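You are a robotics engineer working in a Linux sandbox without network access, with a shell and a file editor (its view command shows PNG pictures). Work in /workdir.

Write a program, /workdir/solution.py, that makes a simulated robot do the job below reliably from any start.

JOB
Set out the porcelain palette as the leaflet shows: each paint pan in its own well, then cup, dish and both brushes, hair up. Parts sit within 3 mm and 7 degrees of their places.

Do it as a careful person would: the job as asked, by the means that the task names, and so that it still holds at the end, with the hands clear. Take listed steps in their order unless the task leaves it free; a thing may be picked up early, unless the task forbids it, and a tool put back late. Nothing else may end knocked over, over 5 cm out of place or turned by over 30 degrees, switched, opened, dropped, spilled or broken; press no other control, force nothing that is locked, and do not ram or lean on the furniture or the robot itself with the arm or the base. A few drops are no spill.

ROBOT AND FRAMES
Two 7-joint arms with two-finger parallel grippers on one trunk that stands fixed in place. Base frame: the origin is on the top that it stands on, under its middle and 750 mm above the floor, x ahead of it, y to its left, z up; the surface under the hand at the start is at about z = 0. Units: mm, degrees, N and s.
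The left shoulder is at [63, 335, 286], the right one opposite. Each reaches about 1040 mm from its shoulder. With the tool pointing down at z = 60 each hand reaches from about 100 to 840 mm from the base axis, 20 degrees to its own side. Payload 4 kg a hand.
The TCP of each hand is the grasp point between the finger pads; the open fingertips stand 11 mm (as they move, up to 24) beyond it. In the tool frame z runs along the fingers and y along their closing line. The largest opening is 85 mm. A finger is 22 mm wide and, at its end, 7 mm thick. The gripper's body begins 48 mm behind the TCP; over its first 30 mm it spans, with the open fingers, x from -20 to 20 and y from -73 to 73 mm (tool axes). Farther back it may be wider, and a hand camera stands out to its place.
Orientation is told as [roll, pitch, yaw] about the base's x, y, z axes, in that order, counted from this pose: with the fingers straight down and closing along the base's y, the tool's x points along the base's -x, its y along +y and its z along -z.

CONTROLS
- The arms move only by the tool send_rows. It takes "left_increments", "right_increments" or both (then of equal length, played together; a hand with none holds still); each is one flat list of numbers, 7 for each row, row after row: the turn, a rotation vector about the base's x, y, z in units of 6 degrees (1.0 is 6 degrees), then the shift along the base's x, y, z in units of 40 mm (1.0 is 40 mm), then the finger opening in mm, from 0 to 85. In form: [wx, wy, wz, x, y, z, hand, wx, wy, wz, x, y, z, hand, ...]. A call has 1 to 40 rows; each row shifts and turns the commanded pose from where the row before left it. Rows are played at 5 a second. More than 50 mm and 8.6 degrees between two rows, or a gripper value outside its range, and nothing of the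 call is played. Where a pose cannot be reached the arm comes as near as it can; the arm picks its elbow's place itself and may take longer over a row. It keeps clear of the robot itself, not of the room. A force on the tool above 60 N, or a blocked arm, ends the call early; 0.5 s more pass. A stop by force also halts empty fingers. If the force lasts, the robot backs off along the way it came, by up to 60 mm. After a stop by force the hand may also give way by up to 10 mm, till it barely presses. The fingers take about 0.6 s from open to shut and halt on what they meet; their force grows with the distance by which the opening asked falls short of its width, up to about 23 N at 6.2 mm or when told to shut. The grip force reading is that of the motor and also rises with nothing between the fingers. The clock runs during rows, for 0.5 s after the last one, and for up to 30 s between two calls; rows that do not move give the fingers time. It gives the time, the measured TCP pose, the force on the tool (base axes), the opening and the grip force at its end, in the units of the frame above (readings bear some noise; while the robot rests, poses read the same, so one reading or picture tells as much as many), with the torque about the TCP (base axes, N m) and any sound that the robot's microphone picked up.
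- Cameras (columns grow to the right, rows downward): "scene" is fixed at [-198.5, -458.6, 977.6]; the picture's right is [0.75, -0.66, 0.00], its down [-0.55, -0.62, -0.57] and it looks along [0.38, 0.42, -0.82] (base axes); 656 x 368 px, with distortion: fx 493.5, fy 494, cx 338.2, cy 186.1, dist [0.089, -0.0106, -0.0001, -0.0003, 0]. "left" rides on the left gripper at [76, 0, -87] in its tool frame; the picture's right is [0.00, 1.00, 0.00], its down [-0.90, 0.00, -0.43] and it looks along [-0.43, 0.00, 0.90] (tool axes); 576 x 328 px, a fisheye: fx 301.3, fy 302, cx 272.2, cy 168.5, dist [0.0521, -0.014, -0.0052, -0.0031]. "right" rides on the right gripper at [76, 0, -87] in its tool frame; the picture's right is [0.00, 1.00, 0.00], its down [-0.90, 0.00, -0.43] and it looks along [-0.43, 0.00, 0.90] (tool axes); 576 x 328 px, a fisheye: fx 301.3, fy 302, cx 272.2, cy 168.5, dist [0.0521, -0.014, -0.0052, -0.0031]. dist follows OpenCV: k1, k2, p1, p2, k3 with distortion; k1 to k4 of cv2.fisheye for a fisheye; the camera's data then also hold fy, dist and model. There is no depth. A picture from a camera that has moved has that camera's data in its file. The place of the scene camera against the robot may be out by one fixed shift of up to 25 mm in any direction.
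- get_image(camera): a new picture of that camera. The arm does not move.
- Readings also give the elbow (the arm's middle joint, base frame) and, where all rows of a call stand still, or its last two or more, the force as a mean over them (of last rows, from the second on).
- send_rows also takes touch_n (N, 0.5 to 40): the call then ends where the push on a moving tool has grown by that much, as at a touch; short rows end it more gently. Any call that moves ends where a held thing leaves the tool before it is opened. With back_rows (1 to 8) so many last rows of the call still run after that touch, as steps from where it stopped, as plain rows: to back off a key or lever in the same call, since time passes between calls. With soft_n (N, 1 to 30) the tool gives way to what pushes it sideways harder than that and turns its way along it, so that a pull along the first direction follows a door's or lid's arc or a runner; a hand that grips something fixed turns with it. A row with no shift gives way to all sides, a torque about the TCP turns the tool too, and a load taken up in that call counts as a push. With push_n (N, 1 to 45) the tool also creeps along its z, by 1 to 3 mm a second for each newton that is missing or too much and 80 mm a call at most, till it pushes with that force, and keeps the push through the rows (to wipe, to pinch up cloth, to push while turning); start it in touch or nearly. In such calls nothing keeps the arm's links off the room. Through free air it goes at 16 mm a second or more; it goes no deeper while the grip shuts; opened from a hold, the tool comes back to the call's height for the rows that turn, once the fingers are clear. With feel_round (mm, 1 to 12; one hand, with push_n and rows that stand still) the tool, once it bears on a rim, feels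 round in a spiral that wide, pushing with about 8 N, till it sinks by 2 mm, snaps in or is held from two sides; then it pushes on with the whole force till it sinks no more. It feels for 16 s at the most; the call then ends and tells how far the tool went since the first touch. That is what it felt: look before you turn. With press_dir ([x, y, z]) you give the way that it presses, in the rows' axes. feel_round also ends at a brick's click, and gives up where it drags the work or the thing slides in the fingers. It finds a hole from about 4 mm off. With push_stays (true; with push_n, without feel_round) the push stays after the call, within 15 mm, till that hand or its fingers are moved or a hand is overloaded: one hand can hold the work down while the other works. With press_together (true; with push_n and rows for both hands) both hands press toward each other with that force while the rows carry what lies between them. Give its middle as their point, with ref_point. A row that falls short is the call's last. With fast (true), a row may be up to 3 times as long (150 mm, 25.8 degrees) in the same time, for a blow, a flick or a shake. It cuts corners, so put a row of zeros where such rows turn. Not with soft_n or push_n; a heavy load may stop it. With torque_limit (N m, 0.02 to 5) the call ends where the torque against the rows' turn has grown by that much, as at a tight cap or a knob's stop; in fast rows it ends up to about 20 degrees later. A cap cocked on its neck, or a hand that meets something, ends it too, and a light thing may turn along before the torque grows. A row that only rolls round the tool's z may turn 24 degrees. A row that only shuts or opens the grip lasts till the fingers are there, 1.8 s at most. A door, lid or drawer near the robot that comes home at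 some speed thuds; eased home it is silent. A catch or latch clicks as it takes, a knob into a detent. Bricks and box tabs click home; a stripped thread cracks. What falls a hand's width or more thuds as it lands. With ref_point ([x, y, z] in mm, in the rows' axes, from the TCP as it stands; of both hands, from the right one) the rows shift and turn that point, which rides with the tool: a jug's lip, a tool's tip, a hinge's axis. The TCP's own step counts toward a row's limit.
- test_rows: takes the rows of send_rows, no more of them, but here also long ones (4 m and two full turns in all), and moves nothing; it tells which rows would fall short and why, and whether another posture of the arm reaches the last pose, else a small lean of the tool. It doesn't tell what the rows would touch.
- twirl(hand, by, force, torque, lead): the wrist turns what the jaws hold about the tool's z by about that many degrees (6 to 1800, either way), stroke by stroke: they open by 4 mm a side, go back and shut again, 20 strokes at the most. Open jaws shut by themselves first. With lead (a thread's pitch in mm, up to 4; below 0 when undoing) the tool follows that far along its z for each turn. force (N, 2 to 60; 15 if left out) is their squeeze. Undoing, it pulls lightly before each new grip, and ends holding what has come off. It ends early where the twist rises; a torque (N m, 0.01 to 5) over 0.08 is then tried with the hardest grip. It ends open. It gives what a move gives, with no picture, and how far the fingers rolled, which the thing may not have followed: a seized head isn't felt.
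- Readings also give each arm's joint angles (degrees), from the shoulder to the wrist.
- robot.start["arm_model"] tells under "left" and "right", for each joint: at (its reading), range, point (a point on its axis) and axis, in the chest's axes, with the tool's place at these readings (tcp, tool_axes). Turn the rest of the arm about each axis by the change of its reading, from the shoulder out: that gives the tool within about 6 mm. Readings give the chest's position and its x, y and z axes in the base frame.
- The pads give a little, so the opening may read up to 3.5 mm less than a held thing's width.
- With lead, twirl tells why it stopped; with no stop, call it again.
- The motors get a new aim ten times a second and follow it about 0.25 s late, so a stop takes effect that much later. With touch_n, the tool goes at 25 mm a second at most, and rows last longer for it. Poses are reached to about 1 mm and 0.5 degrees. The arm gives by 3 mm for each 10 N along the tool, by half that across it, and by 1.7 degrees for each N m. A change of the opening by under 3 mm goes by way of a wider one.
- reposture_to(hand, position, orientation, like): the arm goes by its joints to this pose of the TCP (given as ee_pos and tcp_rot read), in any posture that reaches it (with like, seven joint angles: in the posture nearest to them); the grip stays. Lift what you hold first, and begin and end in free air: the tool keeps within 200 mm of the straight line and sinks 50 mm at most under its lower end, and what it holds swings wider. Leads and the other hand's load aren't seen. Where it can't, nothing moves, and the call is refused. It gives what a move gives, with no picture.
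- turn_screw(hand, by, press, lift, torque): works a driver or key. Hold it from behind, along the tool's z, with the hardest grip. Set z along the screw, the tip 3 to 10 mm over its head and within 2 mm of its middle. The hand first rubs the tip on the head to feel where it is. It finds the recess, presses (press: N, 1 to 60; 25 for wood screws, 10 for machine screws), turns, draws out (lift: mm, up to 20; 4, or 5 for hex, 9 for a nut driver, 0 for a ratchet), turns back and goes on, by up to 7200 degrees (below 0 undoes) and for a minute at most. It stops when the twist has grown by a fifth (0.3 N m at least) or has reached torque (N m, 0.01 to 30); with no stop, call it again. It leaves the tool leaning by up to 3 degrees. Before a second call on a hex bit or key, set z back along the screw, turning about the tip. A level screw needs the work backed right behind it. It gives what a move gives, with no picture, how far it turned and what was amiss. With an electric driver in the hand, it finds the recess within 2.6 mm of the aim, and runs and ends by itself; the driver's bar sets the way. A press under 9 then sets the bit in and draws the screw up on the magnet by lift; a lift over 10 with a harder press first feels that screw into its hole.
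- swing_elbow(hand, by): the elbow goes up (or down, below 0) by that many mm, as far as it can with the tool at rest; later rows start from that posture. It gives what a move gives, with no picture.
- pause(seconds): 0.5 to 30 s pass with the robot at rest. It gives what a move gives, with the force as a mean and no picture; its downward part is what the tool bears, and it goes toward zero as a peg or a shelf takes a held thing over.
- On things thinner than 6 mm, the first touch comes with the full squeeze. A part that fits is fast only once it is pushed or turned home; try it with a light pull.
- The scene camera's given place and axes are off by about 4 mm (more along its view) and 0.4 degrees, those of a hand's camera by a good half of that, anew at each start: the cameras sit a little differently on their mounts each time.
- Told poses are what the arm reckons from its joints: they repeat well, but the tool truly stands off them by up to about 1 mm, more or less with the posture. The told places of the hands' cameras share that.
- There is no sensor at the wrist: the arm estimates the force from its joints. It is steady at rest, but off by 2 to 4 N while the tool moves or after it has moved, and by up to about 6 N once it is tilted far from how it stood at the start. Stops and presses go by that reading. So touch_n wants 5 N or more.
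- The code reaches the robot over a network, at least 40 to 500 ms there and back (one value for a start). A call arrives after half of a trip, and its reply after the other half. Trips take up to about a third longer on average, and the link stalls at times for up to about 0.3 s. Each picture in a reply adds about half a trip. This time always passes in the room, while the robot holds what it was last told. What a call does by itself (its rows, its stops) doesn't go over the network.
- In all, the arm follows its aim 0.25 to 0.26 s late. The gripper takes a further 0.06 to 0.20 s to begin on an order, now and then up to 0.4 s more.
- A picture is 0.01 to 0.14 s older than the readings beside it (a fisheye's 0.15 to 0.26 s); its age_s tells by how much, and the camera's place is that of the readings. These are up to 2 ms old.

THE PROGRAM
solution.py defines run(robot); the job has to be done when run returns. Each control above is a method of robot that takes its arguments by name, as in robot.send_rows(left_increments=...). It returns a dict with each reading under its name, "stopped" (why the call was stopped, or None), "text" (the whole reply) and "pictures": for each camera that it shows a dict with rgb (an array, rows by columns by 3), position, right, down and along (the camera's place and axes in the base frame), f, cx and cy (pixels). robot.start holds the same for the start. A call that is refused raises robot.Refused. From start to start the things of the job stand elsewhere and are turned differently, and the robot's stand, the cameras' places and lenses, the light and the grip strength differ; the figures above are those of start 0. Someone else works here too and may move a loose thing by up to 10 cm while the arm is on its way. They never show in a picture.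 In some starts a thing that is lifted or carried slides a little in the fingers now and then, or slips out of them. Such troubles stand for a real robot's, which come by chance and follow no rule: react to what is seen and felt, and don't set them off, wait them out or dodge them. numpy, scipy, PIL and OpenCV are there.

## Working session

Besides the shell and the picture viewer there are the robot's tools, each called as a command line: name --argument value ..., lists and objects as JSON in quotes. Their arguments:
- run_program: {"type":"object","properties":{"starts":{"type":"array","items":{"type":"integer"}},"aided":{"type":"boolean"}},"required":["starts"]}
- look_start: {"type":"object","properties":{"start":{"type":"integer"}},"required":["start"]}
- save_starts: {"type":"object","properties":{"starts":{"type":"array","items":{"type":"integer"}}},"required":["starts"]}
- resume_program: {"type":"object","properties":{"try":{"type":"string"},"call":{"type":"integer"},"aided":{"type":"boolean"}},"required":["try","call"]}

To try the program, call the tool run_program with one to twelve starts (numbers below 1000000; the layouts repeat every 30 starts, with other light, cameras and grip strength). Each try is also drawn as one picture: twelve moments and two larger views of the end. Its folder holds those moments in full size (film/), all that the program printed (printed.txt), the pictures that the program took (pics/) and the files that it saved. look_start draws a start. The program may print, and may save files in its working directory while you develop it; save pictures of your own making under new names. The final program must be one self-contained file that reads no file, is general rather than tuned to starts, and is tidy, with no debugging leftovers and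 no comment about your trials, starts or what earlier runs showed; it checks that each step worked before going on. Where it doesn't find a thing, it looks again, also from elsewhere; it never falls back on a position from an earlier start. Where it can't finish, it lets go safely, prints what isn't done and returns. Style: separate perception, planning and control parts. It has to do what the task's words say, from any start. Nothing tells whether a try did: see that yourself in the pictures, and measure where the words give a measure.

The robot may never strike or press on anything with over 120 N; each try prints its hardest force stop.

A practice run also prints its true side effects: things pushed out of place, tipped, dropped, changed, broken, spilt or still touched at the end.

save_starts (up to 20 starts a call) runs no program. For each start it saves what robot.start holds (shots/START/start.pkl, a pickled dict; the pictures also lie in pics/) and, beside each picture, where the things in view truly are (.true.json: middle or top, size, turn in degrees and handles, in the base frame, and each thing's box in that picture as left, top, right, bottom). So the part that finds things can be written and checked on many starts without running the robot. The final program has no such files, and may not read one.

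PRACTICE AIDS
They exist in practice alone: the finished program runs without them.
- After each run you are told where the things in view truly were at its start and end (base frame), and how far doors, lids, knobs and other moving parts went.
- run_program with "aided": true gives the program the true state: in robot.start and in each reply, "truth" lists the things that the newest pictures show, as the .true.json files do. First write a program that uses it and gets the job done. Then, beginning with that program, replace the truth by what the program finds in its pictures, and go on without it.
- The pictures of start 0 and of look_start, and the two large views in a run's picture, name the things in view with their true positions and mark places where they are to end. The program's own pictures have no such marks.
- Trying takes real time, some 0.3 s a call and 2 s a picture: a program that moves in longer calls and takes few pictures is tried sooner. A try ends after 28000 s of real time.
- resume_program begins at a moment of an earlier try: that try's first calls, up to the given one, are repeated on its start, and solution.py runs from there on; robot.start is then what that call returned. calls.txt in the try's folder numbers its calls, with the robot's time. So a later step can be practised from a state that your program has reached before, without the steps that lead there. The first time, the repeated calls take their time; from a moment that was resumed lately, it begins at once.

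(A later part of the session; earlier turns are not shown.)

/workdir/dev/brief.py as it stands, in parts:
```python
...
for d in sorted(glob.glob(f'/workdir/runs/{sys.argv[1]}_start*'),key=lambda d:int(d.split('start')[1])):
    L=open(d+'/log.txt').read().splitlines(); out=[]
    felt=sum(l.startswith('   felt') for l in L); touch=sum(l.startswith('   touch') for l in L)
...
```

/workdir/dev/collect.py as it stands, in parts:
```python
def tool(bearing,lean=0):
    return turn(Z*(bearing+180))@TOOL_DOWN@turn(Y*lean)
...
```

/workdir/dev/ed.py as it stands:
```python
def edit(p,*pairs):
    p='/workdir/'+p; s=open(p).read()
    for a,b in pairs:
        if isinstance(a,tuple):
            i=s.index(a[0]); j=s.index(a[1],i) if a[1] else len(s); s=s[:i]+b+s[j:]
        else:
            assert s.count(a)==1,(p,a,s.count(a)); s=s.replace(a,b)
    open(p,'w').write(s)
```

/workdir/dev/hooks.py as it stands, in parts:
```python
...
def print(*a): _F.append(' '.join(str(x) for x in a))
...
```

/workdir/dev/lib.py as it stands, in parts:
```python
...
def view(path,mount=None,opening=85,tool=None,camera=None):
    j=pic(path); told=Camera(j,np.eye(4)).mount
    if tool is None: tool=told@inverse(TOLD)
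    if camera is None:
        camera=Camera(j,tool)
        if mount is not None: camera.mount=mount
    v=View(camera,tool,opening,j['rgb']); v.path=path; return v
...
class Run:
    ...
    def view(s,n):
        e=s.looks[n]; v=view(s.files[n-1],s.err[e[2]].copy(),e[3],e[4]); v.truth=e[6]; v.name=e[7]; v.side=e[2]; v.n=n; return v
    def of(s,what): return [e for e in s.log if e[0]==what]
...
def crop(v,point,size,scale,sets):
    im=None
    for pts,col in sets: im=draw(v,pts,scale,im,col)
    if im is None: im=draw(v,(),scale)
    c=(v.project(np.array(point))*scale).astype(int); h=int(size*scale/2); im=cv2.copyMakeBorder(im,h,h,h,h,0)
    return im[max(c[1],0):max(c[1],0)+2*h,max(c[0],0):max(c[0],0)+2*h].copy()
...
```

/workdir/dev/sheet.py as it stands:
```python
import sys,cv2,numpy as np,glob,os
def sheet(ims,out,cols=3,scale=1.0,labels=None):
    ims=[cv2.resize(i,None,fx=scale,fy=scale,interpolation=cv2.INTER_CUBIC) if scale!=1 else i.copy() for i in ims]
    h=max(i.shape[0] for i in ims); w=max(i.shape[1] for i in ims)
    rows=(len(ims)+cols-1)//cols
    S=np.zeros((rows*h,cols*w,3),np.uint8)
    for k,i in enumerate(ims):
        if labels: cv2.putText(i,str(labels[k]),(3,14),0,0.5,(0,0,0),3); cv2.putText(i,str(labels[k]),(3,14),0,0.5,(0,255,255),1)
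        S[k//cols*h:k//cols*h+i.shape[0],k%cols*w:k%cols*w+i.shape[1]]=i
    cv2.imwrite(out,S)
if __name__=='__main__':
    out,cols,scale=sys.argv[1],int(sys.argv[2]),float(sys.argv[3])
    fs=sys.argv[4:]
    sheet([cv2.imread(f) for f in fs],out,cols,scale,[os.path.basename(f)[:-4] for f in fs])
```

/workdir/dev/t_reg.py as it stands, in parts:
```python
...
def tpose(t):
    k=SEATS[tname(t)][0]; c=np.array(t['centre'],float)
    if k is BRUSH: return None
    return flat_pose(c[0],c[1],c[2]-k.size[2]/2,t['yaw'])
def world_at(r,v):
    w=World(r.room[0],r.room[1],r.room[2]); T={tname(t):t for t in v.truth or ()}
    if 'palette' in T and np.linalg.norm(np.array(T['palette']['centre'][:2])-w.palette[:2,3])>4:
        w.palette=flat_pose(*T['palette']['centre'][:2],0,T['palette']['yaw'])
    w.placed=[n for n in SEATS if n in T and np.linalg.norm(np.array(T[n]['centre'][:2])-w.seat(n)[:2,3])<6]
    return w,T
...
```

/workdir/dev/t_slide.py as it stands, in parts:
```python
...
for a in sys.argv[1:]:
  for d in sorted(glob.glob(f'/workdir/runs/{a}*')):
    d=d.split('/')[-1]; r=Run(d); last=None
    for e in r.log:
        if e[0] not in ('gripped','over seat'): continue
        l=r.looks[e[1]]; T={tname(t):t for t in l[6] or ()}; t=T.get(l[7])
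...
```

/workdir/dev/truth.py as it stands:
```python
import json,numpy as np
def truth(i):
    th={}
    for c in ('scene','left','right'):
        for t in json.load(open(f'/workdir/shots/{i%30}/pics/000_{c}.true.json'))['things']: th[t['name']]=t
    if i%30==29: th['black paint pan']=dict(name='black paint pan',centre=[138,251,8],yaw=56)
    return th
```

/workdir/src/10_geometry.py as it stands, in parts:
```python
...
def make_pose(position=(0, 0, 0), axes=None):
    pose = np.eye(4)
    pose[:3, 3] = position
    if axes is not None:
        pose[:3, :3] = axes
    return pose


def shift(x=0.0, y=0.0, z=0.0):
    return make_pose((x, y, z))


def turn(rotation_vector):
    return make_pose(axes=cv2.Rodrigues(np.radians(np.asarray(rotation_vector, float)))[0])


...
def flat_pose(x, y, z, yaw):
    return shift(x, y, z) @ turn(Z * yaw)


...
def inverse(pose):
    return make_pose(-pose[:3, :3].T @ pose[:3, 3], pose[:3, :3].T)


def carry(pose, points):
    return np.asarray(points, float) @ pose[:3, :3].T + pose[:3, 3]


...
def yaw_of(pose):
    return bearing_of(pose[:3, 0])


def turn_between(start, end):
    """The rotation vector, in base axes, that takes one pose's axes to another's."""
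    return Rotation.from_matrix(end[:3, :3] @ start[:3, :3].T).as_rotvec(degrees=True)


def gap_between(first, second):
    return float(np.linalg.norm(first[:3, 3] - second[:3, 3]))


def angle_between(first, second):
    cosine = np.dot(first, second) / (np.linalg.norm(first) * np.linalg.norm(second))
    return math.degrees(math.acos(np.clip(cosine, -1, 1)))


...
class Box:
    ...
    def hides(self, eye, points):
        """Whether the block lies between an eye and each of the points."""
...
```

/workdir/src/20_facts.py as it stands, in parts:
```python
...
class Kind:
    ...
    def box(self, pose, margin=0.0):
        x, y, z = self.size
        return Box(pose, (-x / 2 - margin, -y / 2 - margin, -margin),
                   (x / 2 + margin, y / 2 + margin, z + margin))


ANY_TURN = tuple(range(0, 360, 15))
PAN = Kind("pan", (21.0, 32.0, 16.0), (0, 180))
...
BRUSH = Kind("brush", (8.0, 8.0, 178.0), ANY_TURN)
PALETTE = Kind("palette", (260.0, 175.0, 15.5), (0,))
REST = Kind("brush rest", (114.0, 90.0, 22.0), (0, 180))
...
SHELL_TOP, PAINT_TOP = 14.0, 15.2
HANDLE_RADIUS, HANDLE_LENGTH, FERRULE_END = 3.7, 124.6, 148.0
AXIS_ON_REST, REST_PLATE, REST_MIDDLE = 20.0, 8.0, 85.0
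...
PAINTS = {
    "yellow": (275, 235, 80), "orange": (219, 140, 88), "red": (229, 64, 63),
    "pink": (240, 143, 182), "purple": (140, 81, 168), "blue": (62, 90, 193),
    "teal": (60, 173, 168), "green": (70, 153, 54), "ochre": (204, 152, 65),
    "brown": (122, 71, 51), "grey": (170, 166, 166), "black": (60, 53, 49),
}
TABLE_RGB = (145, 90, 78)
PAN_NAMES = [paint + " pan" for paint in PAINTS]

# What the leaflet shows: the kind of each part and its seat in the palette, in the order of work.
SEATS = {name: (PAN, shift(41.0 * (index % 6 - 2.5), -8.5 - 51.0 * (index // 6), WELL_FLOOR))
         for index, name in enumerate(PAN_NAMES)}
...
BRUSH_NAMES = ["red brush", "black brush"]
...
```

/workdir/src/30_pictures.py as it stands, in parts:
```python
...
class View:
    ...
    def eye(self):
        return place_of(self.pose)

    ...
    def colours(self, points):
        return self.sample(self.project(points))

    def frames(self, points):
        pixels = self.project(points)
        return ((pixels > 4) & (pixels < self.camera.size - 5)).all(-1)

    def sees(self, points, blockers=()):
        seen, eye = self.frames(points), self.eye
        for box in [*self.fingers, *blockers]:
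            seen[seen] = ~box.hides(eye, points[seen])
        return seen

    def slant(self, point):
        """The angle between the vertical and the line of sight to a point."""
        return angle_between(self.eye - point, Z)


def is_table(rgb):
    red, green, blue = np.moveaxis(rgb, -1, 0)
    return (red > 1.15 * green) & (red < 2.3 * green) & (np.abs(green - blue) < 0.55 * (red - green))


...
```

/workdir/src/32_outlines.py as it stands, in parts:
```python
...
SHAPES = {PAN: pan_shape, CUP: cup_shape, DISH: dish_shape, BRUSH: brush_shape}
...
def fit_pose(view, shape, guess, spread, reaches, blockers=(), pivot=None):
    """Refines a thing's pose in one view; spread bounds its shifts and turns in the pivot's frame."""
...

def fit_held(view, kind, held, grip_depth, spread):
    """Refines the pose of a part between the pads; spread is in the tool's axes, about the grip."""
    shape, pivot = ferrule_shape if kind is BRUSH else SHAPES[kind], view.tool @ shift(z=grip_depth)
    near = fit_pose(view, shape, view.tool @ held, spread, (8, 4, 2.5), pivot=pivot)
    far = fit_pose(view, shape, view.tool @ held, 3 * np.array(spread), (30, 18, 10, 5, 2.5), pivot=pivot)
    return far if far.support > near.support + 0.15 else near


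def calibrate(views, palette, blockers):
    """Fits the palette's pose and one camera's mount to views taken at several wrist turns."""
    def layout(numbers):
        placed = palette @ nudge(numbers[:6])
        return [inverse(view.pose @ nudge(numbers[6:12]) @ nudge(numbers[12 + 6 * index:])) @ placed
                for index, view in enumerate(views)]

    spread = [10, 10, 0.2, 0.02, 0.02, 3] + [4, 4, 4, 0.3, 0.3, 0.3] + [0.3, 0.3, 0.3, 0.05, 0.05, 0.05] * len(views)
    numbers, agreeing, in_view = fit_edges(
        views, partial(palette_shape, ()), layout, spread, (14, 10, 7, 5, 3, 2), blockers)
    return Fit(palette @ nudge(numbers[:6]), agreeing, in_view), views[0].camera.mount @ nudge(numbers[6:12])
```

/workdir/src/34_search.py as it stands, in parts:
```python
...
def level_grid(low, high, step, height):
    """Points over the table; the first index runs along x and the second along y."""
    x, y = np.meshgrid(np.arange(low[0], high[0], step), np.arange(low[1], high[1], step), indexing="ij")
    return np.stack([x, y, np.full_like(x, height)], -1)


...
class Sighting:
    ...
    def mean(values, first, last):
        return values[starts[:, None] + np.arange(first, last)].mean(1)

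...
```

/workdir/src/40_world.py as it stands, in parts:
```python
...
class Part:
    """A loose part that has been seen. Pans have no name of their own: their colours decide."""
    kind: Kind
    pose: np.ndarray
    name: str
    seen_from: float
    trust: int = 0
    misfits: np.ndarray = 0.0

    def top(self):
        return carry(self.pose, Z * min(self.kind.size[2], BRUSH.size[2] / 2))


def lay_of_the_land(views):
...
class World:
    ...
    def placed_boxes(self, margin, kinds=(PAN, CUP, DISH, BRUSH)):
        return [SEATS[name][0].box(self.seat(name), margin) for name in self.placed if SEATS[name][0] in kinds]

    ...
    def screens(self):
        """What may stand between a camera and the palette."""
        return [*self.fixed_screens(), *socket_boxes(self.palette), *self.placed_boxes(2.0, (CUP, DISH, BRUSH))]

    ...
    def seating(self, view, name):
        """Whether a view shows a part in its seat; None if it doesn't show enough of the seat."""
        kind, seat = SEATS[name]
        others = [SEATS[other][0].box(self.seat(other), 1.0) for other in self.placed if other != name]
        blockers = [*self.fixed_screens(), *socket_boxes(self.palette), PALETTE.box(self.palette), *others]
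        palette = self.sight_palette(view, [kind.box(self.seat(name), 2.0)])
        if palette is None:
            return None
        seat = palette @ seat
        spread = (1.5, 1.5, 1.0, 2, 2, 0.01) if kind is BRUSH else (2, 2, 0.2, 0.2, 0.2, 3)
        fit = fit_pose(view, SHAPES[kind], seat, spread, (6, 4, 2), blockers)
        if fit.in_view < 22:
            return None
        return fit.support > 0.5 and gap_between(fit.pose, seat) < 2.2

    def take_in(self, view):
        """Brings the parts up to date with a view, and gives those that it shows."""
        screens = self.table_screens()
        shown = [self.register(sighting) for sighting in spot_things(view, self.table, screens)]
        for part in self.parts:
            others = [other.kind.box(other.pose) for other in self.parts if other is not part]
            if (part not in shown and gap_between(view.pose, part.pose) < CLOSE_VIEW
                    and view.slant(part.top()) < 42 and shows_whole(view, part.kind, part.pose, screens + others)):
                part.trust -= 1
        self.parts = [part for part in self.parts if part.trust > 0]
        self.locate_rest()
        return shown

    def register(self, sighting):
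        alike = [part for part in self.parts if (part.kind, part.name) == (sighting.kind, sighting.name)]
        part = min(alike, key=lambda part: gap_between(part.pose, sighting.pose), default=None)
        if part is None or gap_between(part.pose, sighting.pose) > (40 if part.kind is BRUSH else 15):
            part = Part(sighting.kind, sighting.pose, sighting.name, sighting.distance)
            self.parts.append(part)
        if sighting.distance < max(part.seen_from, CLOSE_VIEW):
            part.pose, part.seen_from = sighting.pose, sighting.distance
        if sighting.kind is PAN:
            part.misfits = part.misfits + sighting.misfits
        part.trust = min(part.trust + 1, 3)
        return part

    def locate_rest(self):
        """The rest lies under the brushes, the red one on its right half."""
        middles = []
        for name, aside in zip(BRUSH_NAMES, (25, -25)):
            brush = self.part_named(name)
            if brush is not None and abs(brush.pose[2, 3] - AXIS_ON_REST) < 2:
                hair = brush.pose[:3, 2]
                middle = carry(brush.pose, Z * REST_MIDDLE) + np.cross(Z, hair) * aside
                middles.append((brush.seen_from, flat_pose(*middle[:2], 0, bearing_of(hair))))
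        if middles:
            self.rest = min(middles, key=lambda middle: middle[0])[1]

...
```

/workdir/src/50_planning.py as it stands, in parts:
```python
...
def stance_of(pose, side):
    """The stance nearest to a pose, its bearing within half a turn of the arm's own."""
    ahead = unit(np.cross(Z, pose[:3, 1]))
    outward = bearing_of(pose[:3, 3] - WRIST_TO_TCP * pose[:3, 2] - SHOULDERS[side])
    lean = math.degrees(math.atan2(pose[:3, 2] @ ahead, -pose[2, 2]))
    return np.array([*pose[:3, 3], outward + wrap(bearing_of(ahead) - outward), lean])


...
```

```bash
cd /workdir/dev && cat > t_felt.py <<'E'
from lib import *
import re
def nums(s): return np.array([float(x) for x in re.findall(r'-?\d+\.?\d*',s)])
for a in sys.argv[1:]:
  for d in sorted(glob.glob(f'/workdir/runs/{a}*')):
    L=open(d+'/log.txt').read().splitlines(); r=Run(d.split('/')[-1])
    for i,l in enumerate(L):
        if re.match(r'[a-z ]+ [\d.]+$',l): name=l.rsplit(' ',1)[0]
        if l.startswith('   over seat'): n=int(l.split()[3]); os_=l
        if l.startswith('   touch'): t=nums(l)
        if l.startswith('   felt'):
            f=nums(l[:l.index(']')]); T=r.looks[n][4]; s=stance_of(T,r.looks[n][2]); lv=flat_pose(0,0,0,s[3])
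            print(d.split('/')[-1][1:],n,name,r.looks[n][2][0],'lean %.0f'%s[4],'touch z',t[2],'felt ahead,left,z',carry(inverse(lv),f[:3]).round(1),'sank' in l,os_[os_.index(' d '):os_.index('true')] if 'true' in os_ else '')
E
python3 t_felt.py 012
```

```text
12_start0 37 purple pan r lean 0 touch z 4.85 felt ahead,left,z [ 0.2  0.4 -0.8] True  d [-0.43 -0.03  0.67] [-0.  -0.1  0. ] 24 26 
12_start11 21 yellow pan l lean -0 touch z 5.64 felt ahead,left,z [ 0.1 -0.1  0.1] True  d [ 0.29  0.01 -0.09] [-0.    0.25 -0.  ] 20 26 
12_start11 29 red pan l lean -0 touch z 5.88 felt ahead,left,z [-0.2  0.2  0.1] True  d [0.09 0.6  3.12] [ 0.02 -0.07 -0.01] 24 26 
12_start11 69 cup l lean -0 touch z 5.07 felt ahead,left,z [ 0.6 -1.1 -1.1] True  d [-0.39 -0.22  0.79] [0.02 0.16 0.  ] 60 80 
12_start12 33 pink pan l lean 0 touch z 5.09 felt ahead,left,z [-1.1 -0.1 -0.2] True  d [0.02 0.07 0.32] [0.   0.36 0.  ] 25 26 
12_start12 53 ochre pan l lean 0 touch z 5.0 felt ahead,left,z [-1.3  0.3 -0.3] True  d [-0.14  0.12  0.34] [-0.   -0.07  0.01] 25 26 
12_start13 33 pink pan l lean 0 touch z 5.47 felt ahead,left,z [0.4 0.3 0.2] True  d [ 0.22 -0.07 -0.29] [ 0.    0.14 -0.  ] 22 26 
12_start13 49 green pan l lean 10 touch z 4.8 felt ahead,left,z [-0.2  0.  -0.9] True  d [-0.69  0.    0.92] [-0.01  0.19  0.01] 36 37 
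12_start13 57 brown pan l lean -0 touch z 5.38 felt ahead,left,z [-0.  -0.6  0.1] True  d [ 0.04  0.03 -0.09] [-0.01  0.31  0.01] 24 26 
12_start15 31 red pan r lean 0 touch z 4.8 felt ahead,left,z [ 0.2 -3.4 -0.3] False  d [-0.02 -0.   -0.  ] [ 0.   -0.16 -0.  ] 20 24 
12_start15 39 purple pan l lean -10 touch z 6.22 felt ahead,left,z [0.3 1.  0.9] True  d [ 1.06 -0.16  0.99] [ 0.   -0.97 -0.01] 26 28 
12_start15 43 blue pan l lean 0 touch z 6.34 felt ahead,left,z [ 0.4 -0.3  0.7] True  d [ 0.01 -0.06 -0.36] [-0.  -0.6  0. ] 25 26 
12_start2 21 yellow pan l lean -0 touch z 6.64 felt ahead,left,z [-0.6 -0.4  0.7] True  d [ 0.15 -0.21 -1.  ] [-0.    0.41 -0.  ] 25 26 
12_start2 25 orange pan l lean -0 touch z 4.3 felt ahead,left,z [-0.3  1.  -2.1] False  d [-1.67 -0.58  1.74] [-0.   -3.31 -0.01] 22 26 
12_start28 37 purple pan l lean -0 touch z 4.63 felt ahead,left,z [-0.  -0.4 -0.8] True  d [-0.33  0.    0.6 ] [-0.    0.15  0.  ] 23 24 
12_start5 25 orange pan l lean -0 touch z 4.34 felt ahead,left,z [-1.9  0.2 -0.3] True  d [-0.53 -0.05  0.53] [-0.  -0.7  0. ] 25 26 
12_start5 33 pink pan l lean -0 touch z 4.37 felt ahead,left,z [-1.6  0.4 -0.8] True  d [-0.49 -0.01  0.42] [-0.    0.18  0.01] 23 26 
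12_start5 37 purple pan l lean -0 touch z 5.18 felt ahead,left,z [ 0.2  0.  -0.1] True  d [-0.05 -0.16  0.19] [-0.   -0.63  0.  ] 25 26 
12_start5 53 ochre pan l lean 20 touch z 5.77 felt ahead,left,z [-0.8 -1.4  0.8] True  d [ 0.07 -0.   -0.08] [ 0.02 -0.22 -0.02] 24 24 
12_start6 43 teal pan l lean -20 touch z 6.84 felt ahead,left,z [1.  0.3 1. ] True  d [-0.06 -0.02 -0.43] [-0.   -1.41  0.  ] 26 26 
12_start6 55 brown pan l lean -10 touch z 6.72 felt ahead,left,z [0.1 0.7 0.3] True  d [ 0.25 -0.63 -0.34] [-0.01  0.31  0.  ] 22 26 
12_start8 61 grey pan r lean -0 touch z 4.75 felt ahead,left,z [-1.1 -0.1 -0.2] True  d [-0.35 -0.    0.35] [ 0.01 -0.39 -0.01] 24 24 
```

```bash
cd /workdir/dev && cat > t_x.py <<'E'
from lib import *
ims=[]
for d in ('012_start0','012_start5','012_start6','012_start15'):
    r=Run(d); e=r.of('placed')[-1]; v=r.view(e[1]-(0 if 'brush' not in e[2] else 0))
    for k in ('cup','dish'):
        n=[p[1] for p in r.of('pick') if p[2]==k][0]; p=[p[3] for p in r.of('pick') if p[2]==k][0]
        ims.append(crop(r.view(n),carry(p,Z*20),150,1,[]))
cv2.imwrite('../view/a.png',np.hstack(ims))
E
python3 t_x.py; grep -h '^   seating' ../runs/012*/log.txt | awk '{k=($3=="pan")?"pan":($3=="brush"?"brush":$2); o=(k=="cup"||k=="dish")?4:5; print k, $(o)/$(o+1)}' | sort -k1,1 -k2,2n | awk '{a[$1]=a[$1] " " sprintf("%.2f",$2); n[$1]++} END{for(k in a) print k,n[k],substr(a[k],1,70)}'
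```

```text
pan 143  0.62 0.65 0.68 0.68 0.68 0.70 0.70 0.70 0.72 0.72 0.72 0.75 0.75 0.78
dish 12  0.68 0.70 0.72 0.76 0.77 0.78 0.80 0.81 0.83 0.86 0.89 0.94
cup 12  0.65 0.69 0.70 0.71 0.76 0.76 0.77 0.77 0.79 0.81 0.82 0.82
brush 20  0.55 0.56 0.57 0.57 0.59 0.61 0.62 0.64 0.67 0.67 0.72 0.76 0.78 0.78
```

View /workdir/view/a.png

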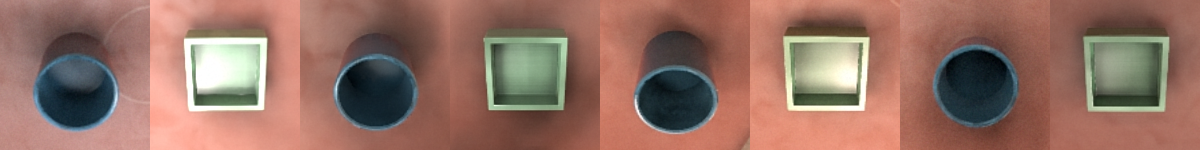

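```bash
cd /workdir/dev && cat > ../src/36_strays.py <<'E'
# ----------------------------------------------------------------------------
# Perception: finding a part that has fallen and may lie in any pose
# ----------------------------------------------------------------------------

OTHER_FACES = [turn(axis * angle) for axis, angle in ((X, 90), (X, -90), (Y, 90), (Y, -90), (Y, 180))]


class Skin:
    """Patches all over a part, about its middle: places, outward directions, areas, and which are coloured."""

    def __init__(self, kind):
        size = np.array(kind.size) * ((0.88, 0.88, 1) if kind.same_at is ANY_TURN else 1)
        counts = np.maximum(np.round(size / max(np.median(size) / 4.5, 5.0)), 1).astype(int)
        patches = []
        for axis, sign in itertools.product(range(3), (1, -1)):
            spans = [((np.arange(count) + 0.5) / count - 0.5) * length for count, length in zip(counts, size)]
            spans[axis] = [sign * size[axis] / 2]
            area = np.delete(size / counts, axis).prod()
            patches += [(*point, *sign * np.eye(3)[axis], area) for point in itertools.product(*spans)]
        patches = np.array(patches, np.float32)
        patches = patches[patches[:, 2] + size[2] / 2 < FERRULE_END]
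        self.points, self.outward, self.areas = patches[:, :3], patches[:, 3:6], patches[:, 6]
        heights = self.points[:, 2] + size[2] / 2
        self.coloured = heights > PAINT_TOP if kind is PAN else heights < HANDLE_LENGTH


def unlikeness(rgb, colour):
    """How much colours differ from a given one, shade counting for less than hue."""
    ratio = np.log(rgb + 12) - np.log(np.minimum(colour, 255) + 12)
    shade = ratio.mean(-1, keepdims=True)
    return (((ratio - shade) / 0.1) ** 2).sum(-1) + (shade[..., 0] / 0.35) ** 2


class StrayMap:
    """What it speaks for, in one view, if a white or a coloured patch covers a place on the table."""

    STEP = 1.5

    def __init__(self, view, name, low, high, palette, known):
        self.eye, self.low = view.eye.astype(np.float32), np.asarray(low, np.float32)
        self.grid = level_grid(low, high, self.STEP, 0)
        rgb, seen, on_palette = view.colours(self.grid), view.sees(self.grid, known), palette.hides(view.eye, self.grid)
        bare = rgb[is_table(rgb) & view.frames(self.grid)]
        table = np.median(bare, 0) if len(bare) else np.array(TABLE_RGB, float)
        light = table[0] / TABLE_RGB[0] * np.sqrt(table / TABLE_RGB * TABLE_RGB[0] / table[0])
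        white = np.min([unlikeness(rgb, light * shade) for shade in (SHELL_RGB, SHADED_SHELL_RGB)], 0)
        ground, coloured = unlikeness(rgb, table), unlikeness(rgb, light * COLOURS[name])
        usual = np.where(on_palette, white, ground)
        gains = [np.clip((np.minimum(usual, 30) - misfit) / 6, -1, 1) * seen for misfit in (white, coloured)]
        gains = [np.where(gain > 0, gain * np.clip(0.5 + (other - own) / 6, 0.2, 1), gain)
                 for gain, own, other in zip(gains, (white, coloured), (coloured, white))]
        self.gains = np.pad(np.array(gains, np.float32)[:, 1:-1, 1:-1], ((0, 0), (1, 1), (1, 1)))

    def odd_places(self, heights, random):
        """Points at those heights that lie before something that is neither table nor palette."""
        odd = ndimage.uniform_filter(self.gains.max(0), 4).ravel().clip(0) ** 4 + 1e-9
        places = self.grid.reshape(-1, 3)[random.choice(len(odd), len(heights), p=odd / odd.sum(dtype=float))]
        return places + (self.eye - places) * heights[:, None] / self.eye[2]

    def gain_and_area(self, skin, points, outward):
        """For each pose of a skin: the sum of the gains under its patches, and the area that they cover."""
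        sight = self.eye - points
        scale = self.eye[2] / sight[..., 2]
        area = skin.areas * np.maximum((sight * outward).sum(-1), 0) * scale ** 3 / self.eye[2]
        cells = np.round((self.eye[:2] - sight[..., :2] * scale[..., None] - self.low) / self.STEP).astype(int)
        x, y = np.moveaxis(np.clip(cells, 0, np.array(self.gains.shape[1:]) - 1), -1, 0)
        return (area * self.gains[skin.coloured.astype(int), x, y]).sum(-1), area.sum(-1)


def fit_stray(maps, kind):
    """The pose in which a part best explains what is odd in some views, and how well it does.

    Many likely poses are drawn; the best are kept and varied, by less in each round.
    """
    random, skin, count = np.random.default_rng(0), Skin(kind), 6000 // len(maps) * len(maps)
    faces = [turn(Y * 90)] if kind is BRUSH else [np.eye(4)] * 3 + OTHER_FACES * (kind is PAN)
    turns = (Rotation.from_rotvec(Z * random.uniform(0, 360, (count, 1)), degrees=True)
             * Rotation.from_rotvec(random.normal(0, 4 if kind is BRUSH else 12, (count, 3)), degrees=True)
             * Rotation.from_matrix(np.array(faces)[random.integers(len(faces), size=count), :3, :3]))
    heights = min(kind.size) / 2 + random.uniform(0, 22, count // len(maps))
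    middles = np.concatenate([each.odd_places(heights, random) for each in maps])
    for spread in np.geomspace(1, 0.08, 16):
        axes = turns.as_matrix().transpose(0, 2, 1).astype(np.float32)
        points, outward = skin.points @ axes + middles[:, None].astype(np.float32), skin.outward @ axes
        gain, area = np.sum([each.gain_and_area(skin, points, outward) for each in maps], 0)
        lowest = points[..., 2].min(1)
        scores = gain - area * (np.maximum(-lowest, 0) + np.maximum(lowest - 26, 0)) / 20
        best = np.argsort(-scores)[:120]
        pose, share = make_pose(middles[best[0]], axes[best[0]].T), gain[best[0]] / area[best[0]]
        kept = np.tile(best, 12)
        jitter = random.normal(0, spread, (len(kept), 6)) * (np.arange(len(kept)) >= len(best))[:, None]
        middles = middles[kept] + jitter[:, :3] * 4 + axes[kept, 2] * jitter[:, :1] * 12 * (kind is BRUSH)
        turns = Rotation.from_rotvec(jitter[:, 3:] * (5 if kind is BRUSH else 15), degrees=True) * turns[kept]
    return pose @ shift(z=-kind.size[2] / 2), float(share)


E
cat > e1.py <<'E'
from ed import edit
edit('src/20_facts.py',
('''TABLE_RGB = (145, 90, 78)
PAN_NAMES = [paint + " pan" for paint in PAINTS]
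''','''TABLE_RGB, SHELL_RGB, SHADED_SHELL_RGB = (145, 90, 78), (235, 228, 218), (150, 135, 118)
PAN_NAMES = [paint + " pan" for paint in PAINTS]
COLOURS = {**dict(zip(PAN_NAMES, PAINTS.values())), "cup": (42, 64, 74), "dish": (150, 165, 130),
           "red brush": (185, 50, 48), "black brush": (52, 48, 45)}
'''))
edit('src/10_geometry.py',('''def turn_between(''','''def tilt_of(pose):
    return angle_between(pose[:3, 2], Z)


def turn_between('''))
edit('src/32_outlines.py',(('def fit_held','def calibrate'),'''def fit_held(view, kind, held, grip_depth, spread, blockers=()):
    """Refines the pose of a part between the pads.

    The spread is about the grip, in level axes: ahead, along the closing line, and down. Only if
    the part clearly isn't within it, it is allowed any slide and swing that the pads leave it.
    """
    shape, closing = ferrule_shape if kind is BRUSH else SHAPES[kind], view.tool[:3, 1]
    pivot = make_pose(carry(view.tool, Z * grip_depth), np.c_[np.cross(Z, closing), closing, -Z])
    guess = view.tool @ held
    near = max((fit_pose(view, shape, guess, spread, reaches, blockers, pivot)
                for reaches in ((5, 3, 2.5), (20, 12, 7, 4, 2.5))), key=lambda fit: fit.support)
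    far = max((fit_pose(view, shape, pivot @ turn(Y * swing) @ inverse(pivot) @ guess, (3, 0.1, 3, 0.1, 6, 0.1),
                        (20, 12, 7, 4, 2.5), blockers, pivot) for swing in (0, 15, -15)), key=lambda fit: fit.support)
    return far if near.support < 0.7 and far.support > near.support + 0.2 else near


'''))
edit('src/40_world.py',
('''    misfits: np.ndarray = 0.0

    def top(self):
        return carry(self.pose, Z * min(self.kind.size[2], BRUSH.size[2] / 2))
''','''    misfits: np.ndarray = 0.0
    astray: bool = False  # it doesn't stand on the table as it should, and its pose is rough

    def middle(self):
        return carry(self.pose, Z * self.kind.size[2] / 2)
'''),
('view.slant(part.top()) < 42','view.slant(part.middle()) < 42'),
('''        spread = (1.5, 1.5, 1.0, 2, 2, 0.01) if kind is BRUSH else (2, 2, 0.2, 0.2, 0.2, 3)
        fit = fit_pose(view, SHAPES[kind], seat, spread, (6, 4, 2), blockers)
        if fit.in_view < 22:
            return None
        return fit.support > 0.5 and gap_between(fit.pose, seat) < 2.2
''','''        spread = (1.5, 1.5, 1.0, 2, 2, 0.01) if kind is BRUSH else (2, 2, 0.2, 0.2, 0.2, 3)
        level = fit_pose(view, SHAPES[kind], seat, spread, (6, 4, 2), blockers)
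        if level.in_view < 22:
            return None
        if kind is not BRUSH:
            tilted = fit_pose(view, SHAPES[kind], seat, (2, 2, 1, 8, 8, 3), (12, 8, 5, 3, 2), blockers)
            if tilted.support > level.support + 0.1 and tilt_of(tilted.pose) > 7:
                return False
        return level.support > 0.45 and gap_between(level.pose, seat) < 2.4

    def sight_stray(self, views, name, around, reach):
        """The pose of a fallen part within some reach of a place, or None."""
        (_, right), (far, left) = self.table
        low, high = np.maximum(around[:2] - reach, (-60, right + 20)), np.minimum(around[:2] + reach, (far, left - 20))
        if not views or (high - low).min() < 30:
            return None
        known = [*self.screens(), *self.placed_boxes(1.5), *(part.kind.box(part.pose, 3) for part in self.parts)]
        known += [REST.box(self.rest, 3)] if self.rest is not None and name not in BRUSH_NAMES else []
        maps = [StrayMap(view, name, low, high, PALETTE.box(self.palette), known) for view in views]
        pose, share = fit_stray(maps, SEATS[name][0])
        return pose if share > 0.25 else None

    def add_stray(self, name, pose):
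        kind = SEATS[name][0]
        part = Part(kind, pose, None if kind is PAN else name, 0.0, trust=3, astray=True)
        part.misfits = 9.0 * (np.array(PAN_NAMES) != name)
        self.parts.append(part)
'''),
('''        alike = [part for part in self.parts if (part.kind, part.name) == (sighting.kind, sighting.name)]
''','''        alike = [part for part in self.parts
                 if (part.kind, part.name) == (sighting.kind, sighting.name) and not part.astray]
'''),
('if brush is not None and abs(brush.pose[2, 3] - AXIS_ON_REST) < 2:','if self.rest_known_from > brush.seen_from if False else brush is not None and abs(brush.pose[2, 3] - AXIS_ON_REST) < 2:'),
)
edit('src/40_world.py',('if self.rest_known_from > brush.seen_from if False else brush is not None and abs(brush.pose[2, 3] - AXIS_ON_REST) < 2:','if brush is not None and not brush.astray and abs(brush.pose[2, 3] - AXIS_ON_REST) < 2:'))
E
python3 e1.py; grep -n "top()" ../src/*.py
cat > t_x.py <<'E'
from t_reg import *
r=Run('012_start6')
for ns in ((43,),(39,),(47,),(55,),(39,43,47),(43,47,51),(47,55,59)):
    vs=[r.view(n) for n in ns]; w,T=world_at(r,vs[-1])
    for n,t in T.items():
        if n in SEATS and n not in w.placed and n!='purple pan' and 'brush' not in n: w.parts.append(Part(SEATS[n][0],tpose(t),n,0))
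    t0=time.time(); p=w.sight_stray(vs,'purple pan',np.array([200,230.]),150)
    print(ns,p is not None and (carry(p,Z*8),round(tilt_of(p)),round(yaw_of(p))),round(time.time()-t0,1))
E
python3 t_x.py
```

```text
../src/70_job.py:166:            return view.slant(part.top()) < 45 and shows_whole(view, part.kind, part.pose, world.table_screens())
../src/70_job.py:173:            view = self.look_from(hand, filter(shows_part, Planner(world).viewpoints(hand.side, part.top(), 230.0, spin)))
(43,) (array([165.09, 230.49,  29.08]), 118, 75) 0.6
(39,) (array([199.85, 238.66,  34.09]), 45, 86) 0.5
(47,) (array([199.64, 194.5 ,  38.23]), 75, 99) 0.6
(55,) (array([188.67, 249.64,  30.33]), 136, 84) 0.5
(39, 43, 47) (array([182.22, 254.81,  24.65]), 49, 16) 1.4
(43, 47, 51) (array([198.54, 246.7 ,  43.53]), 58, 74) 1.4
(47, 55, 59) (array([174.01, 261.43,  17.82]), 135, -87) 1.5
```

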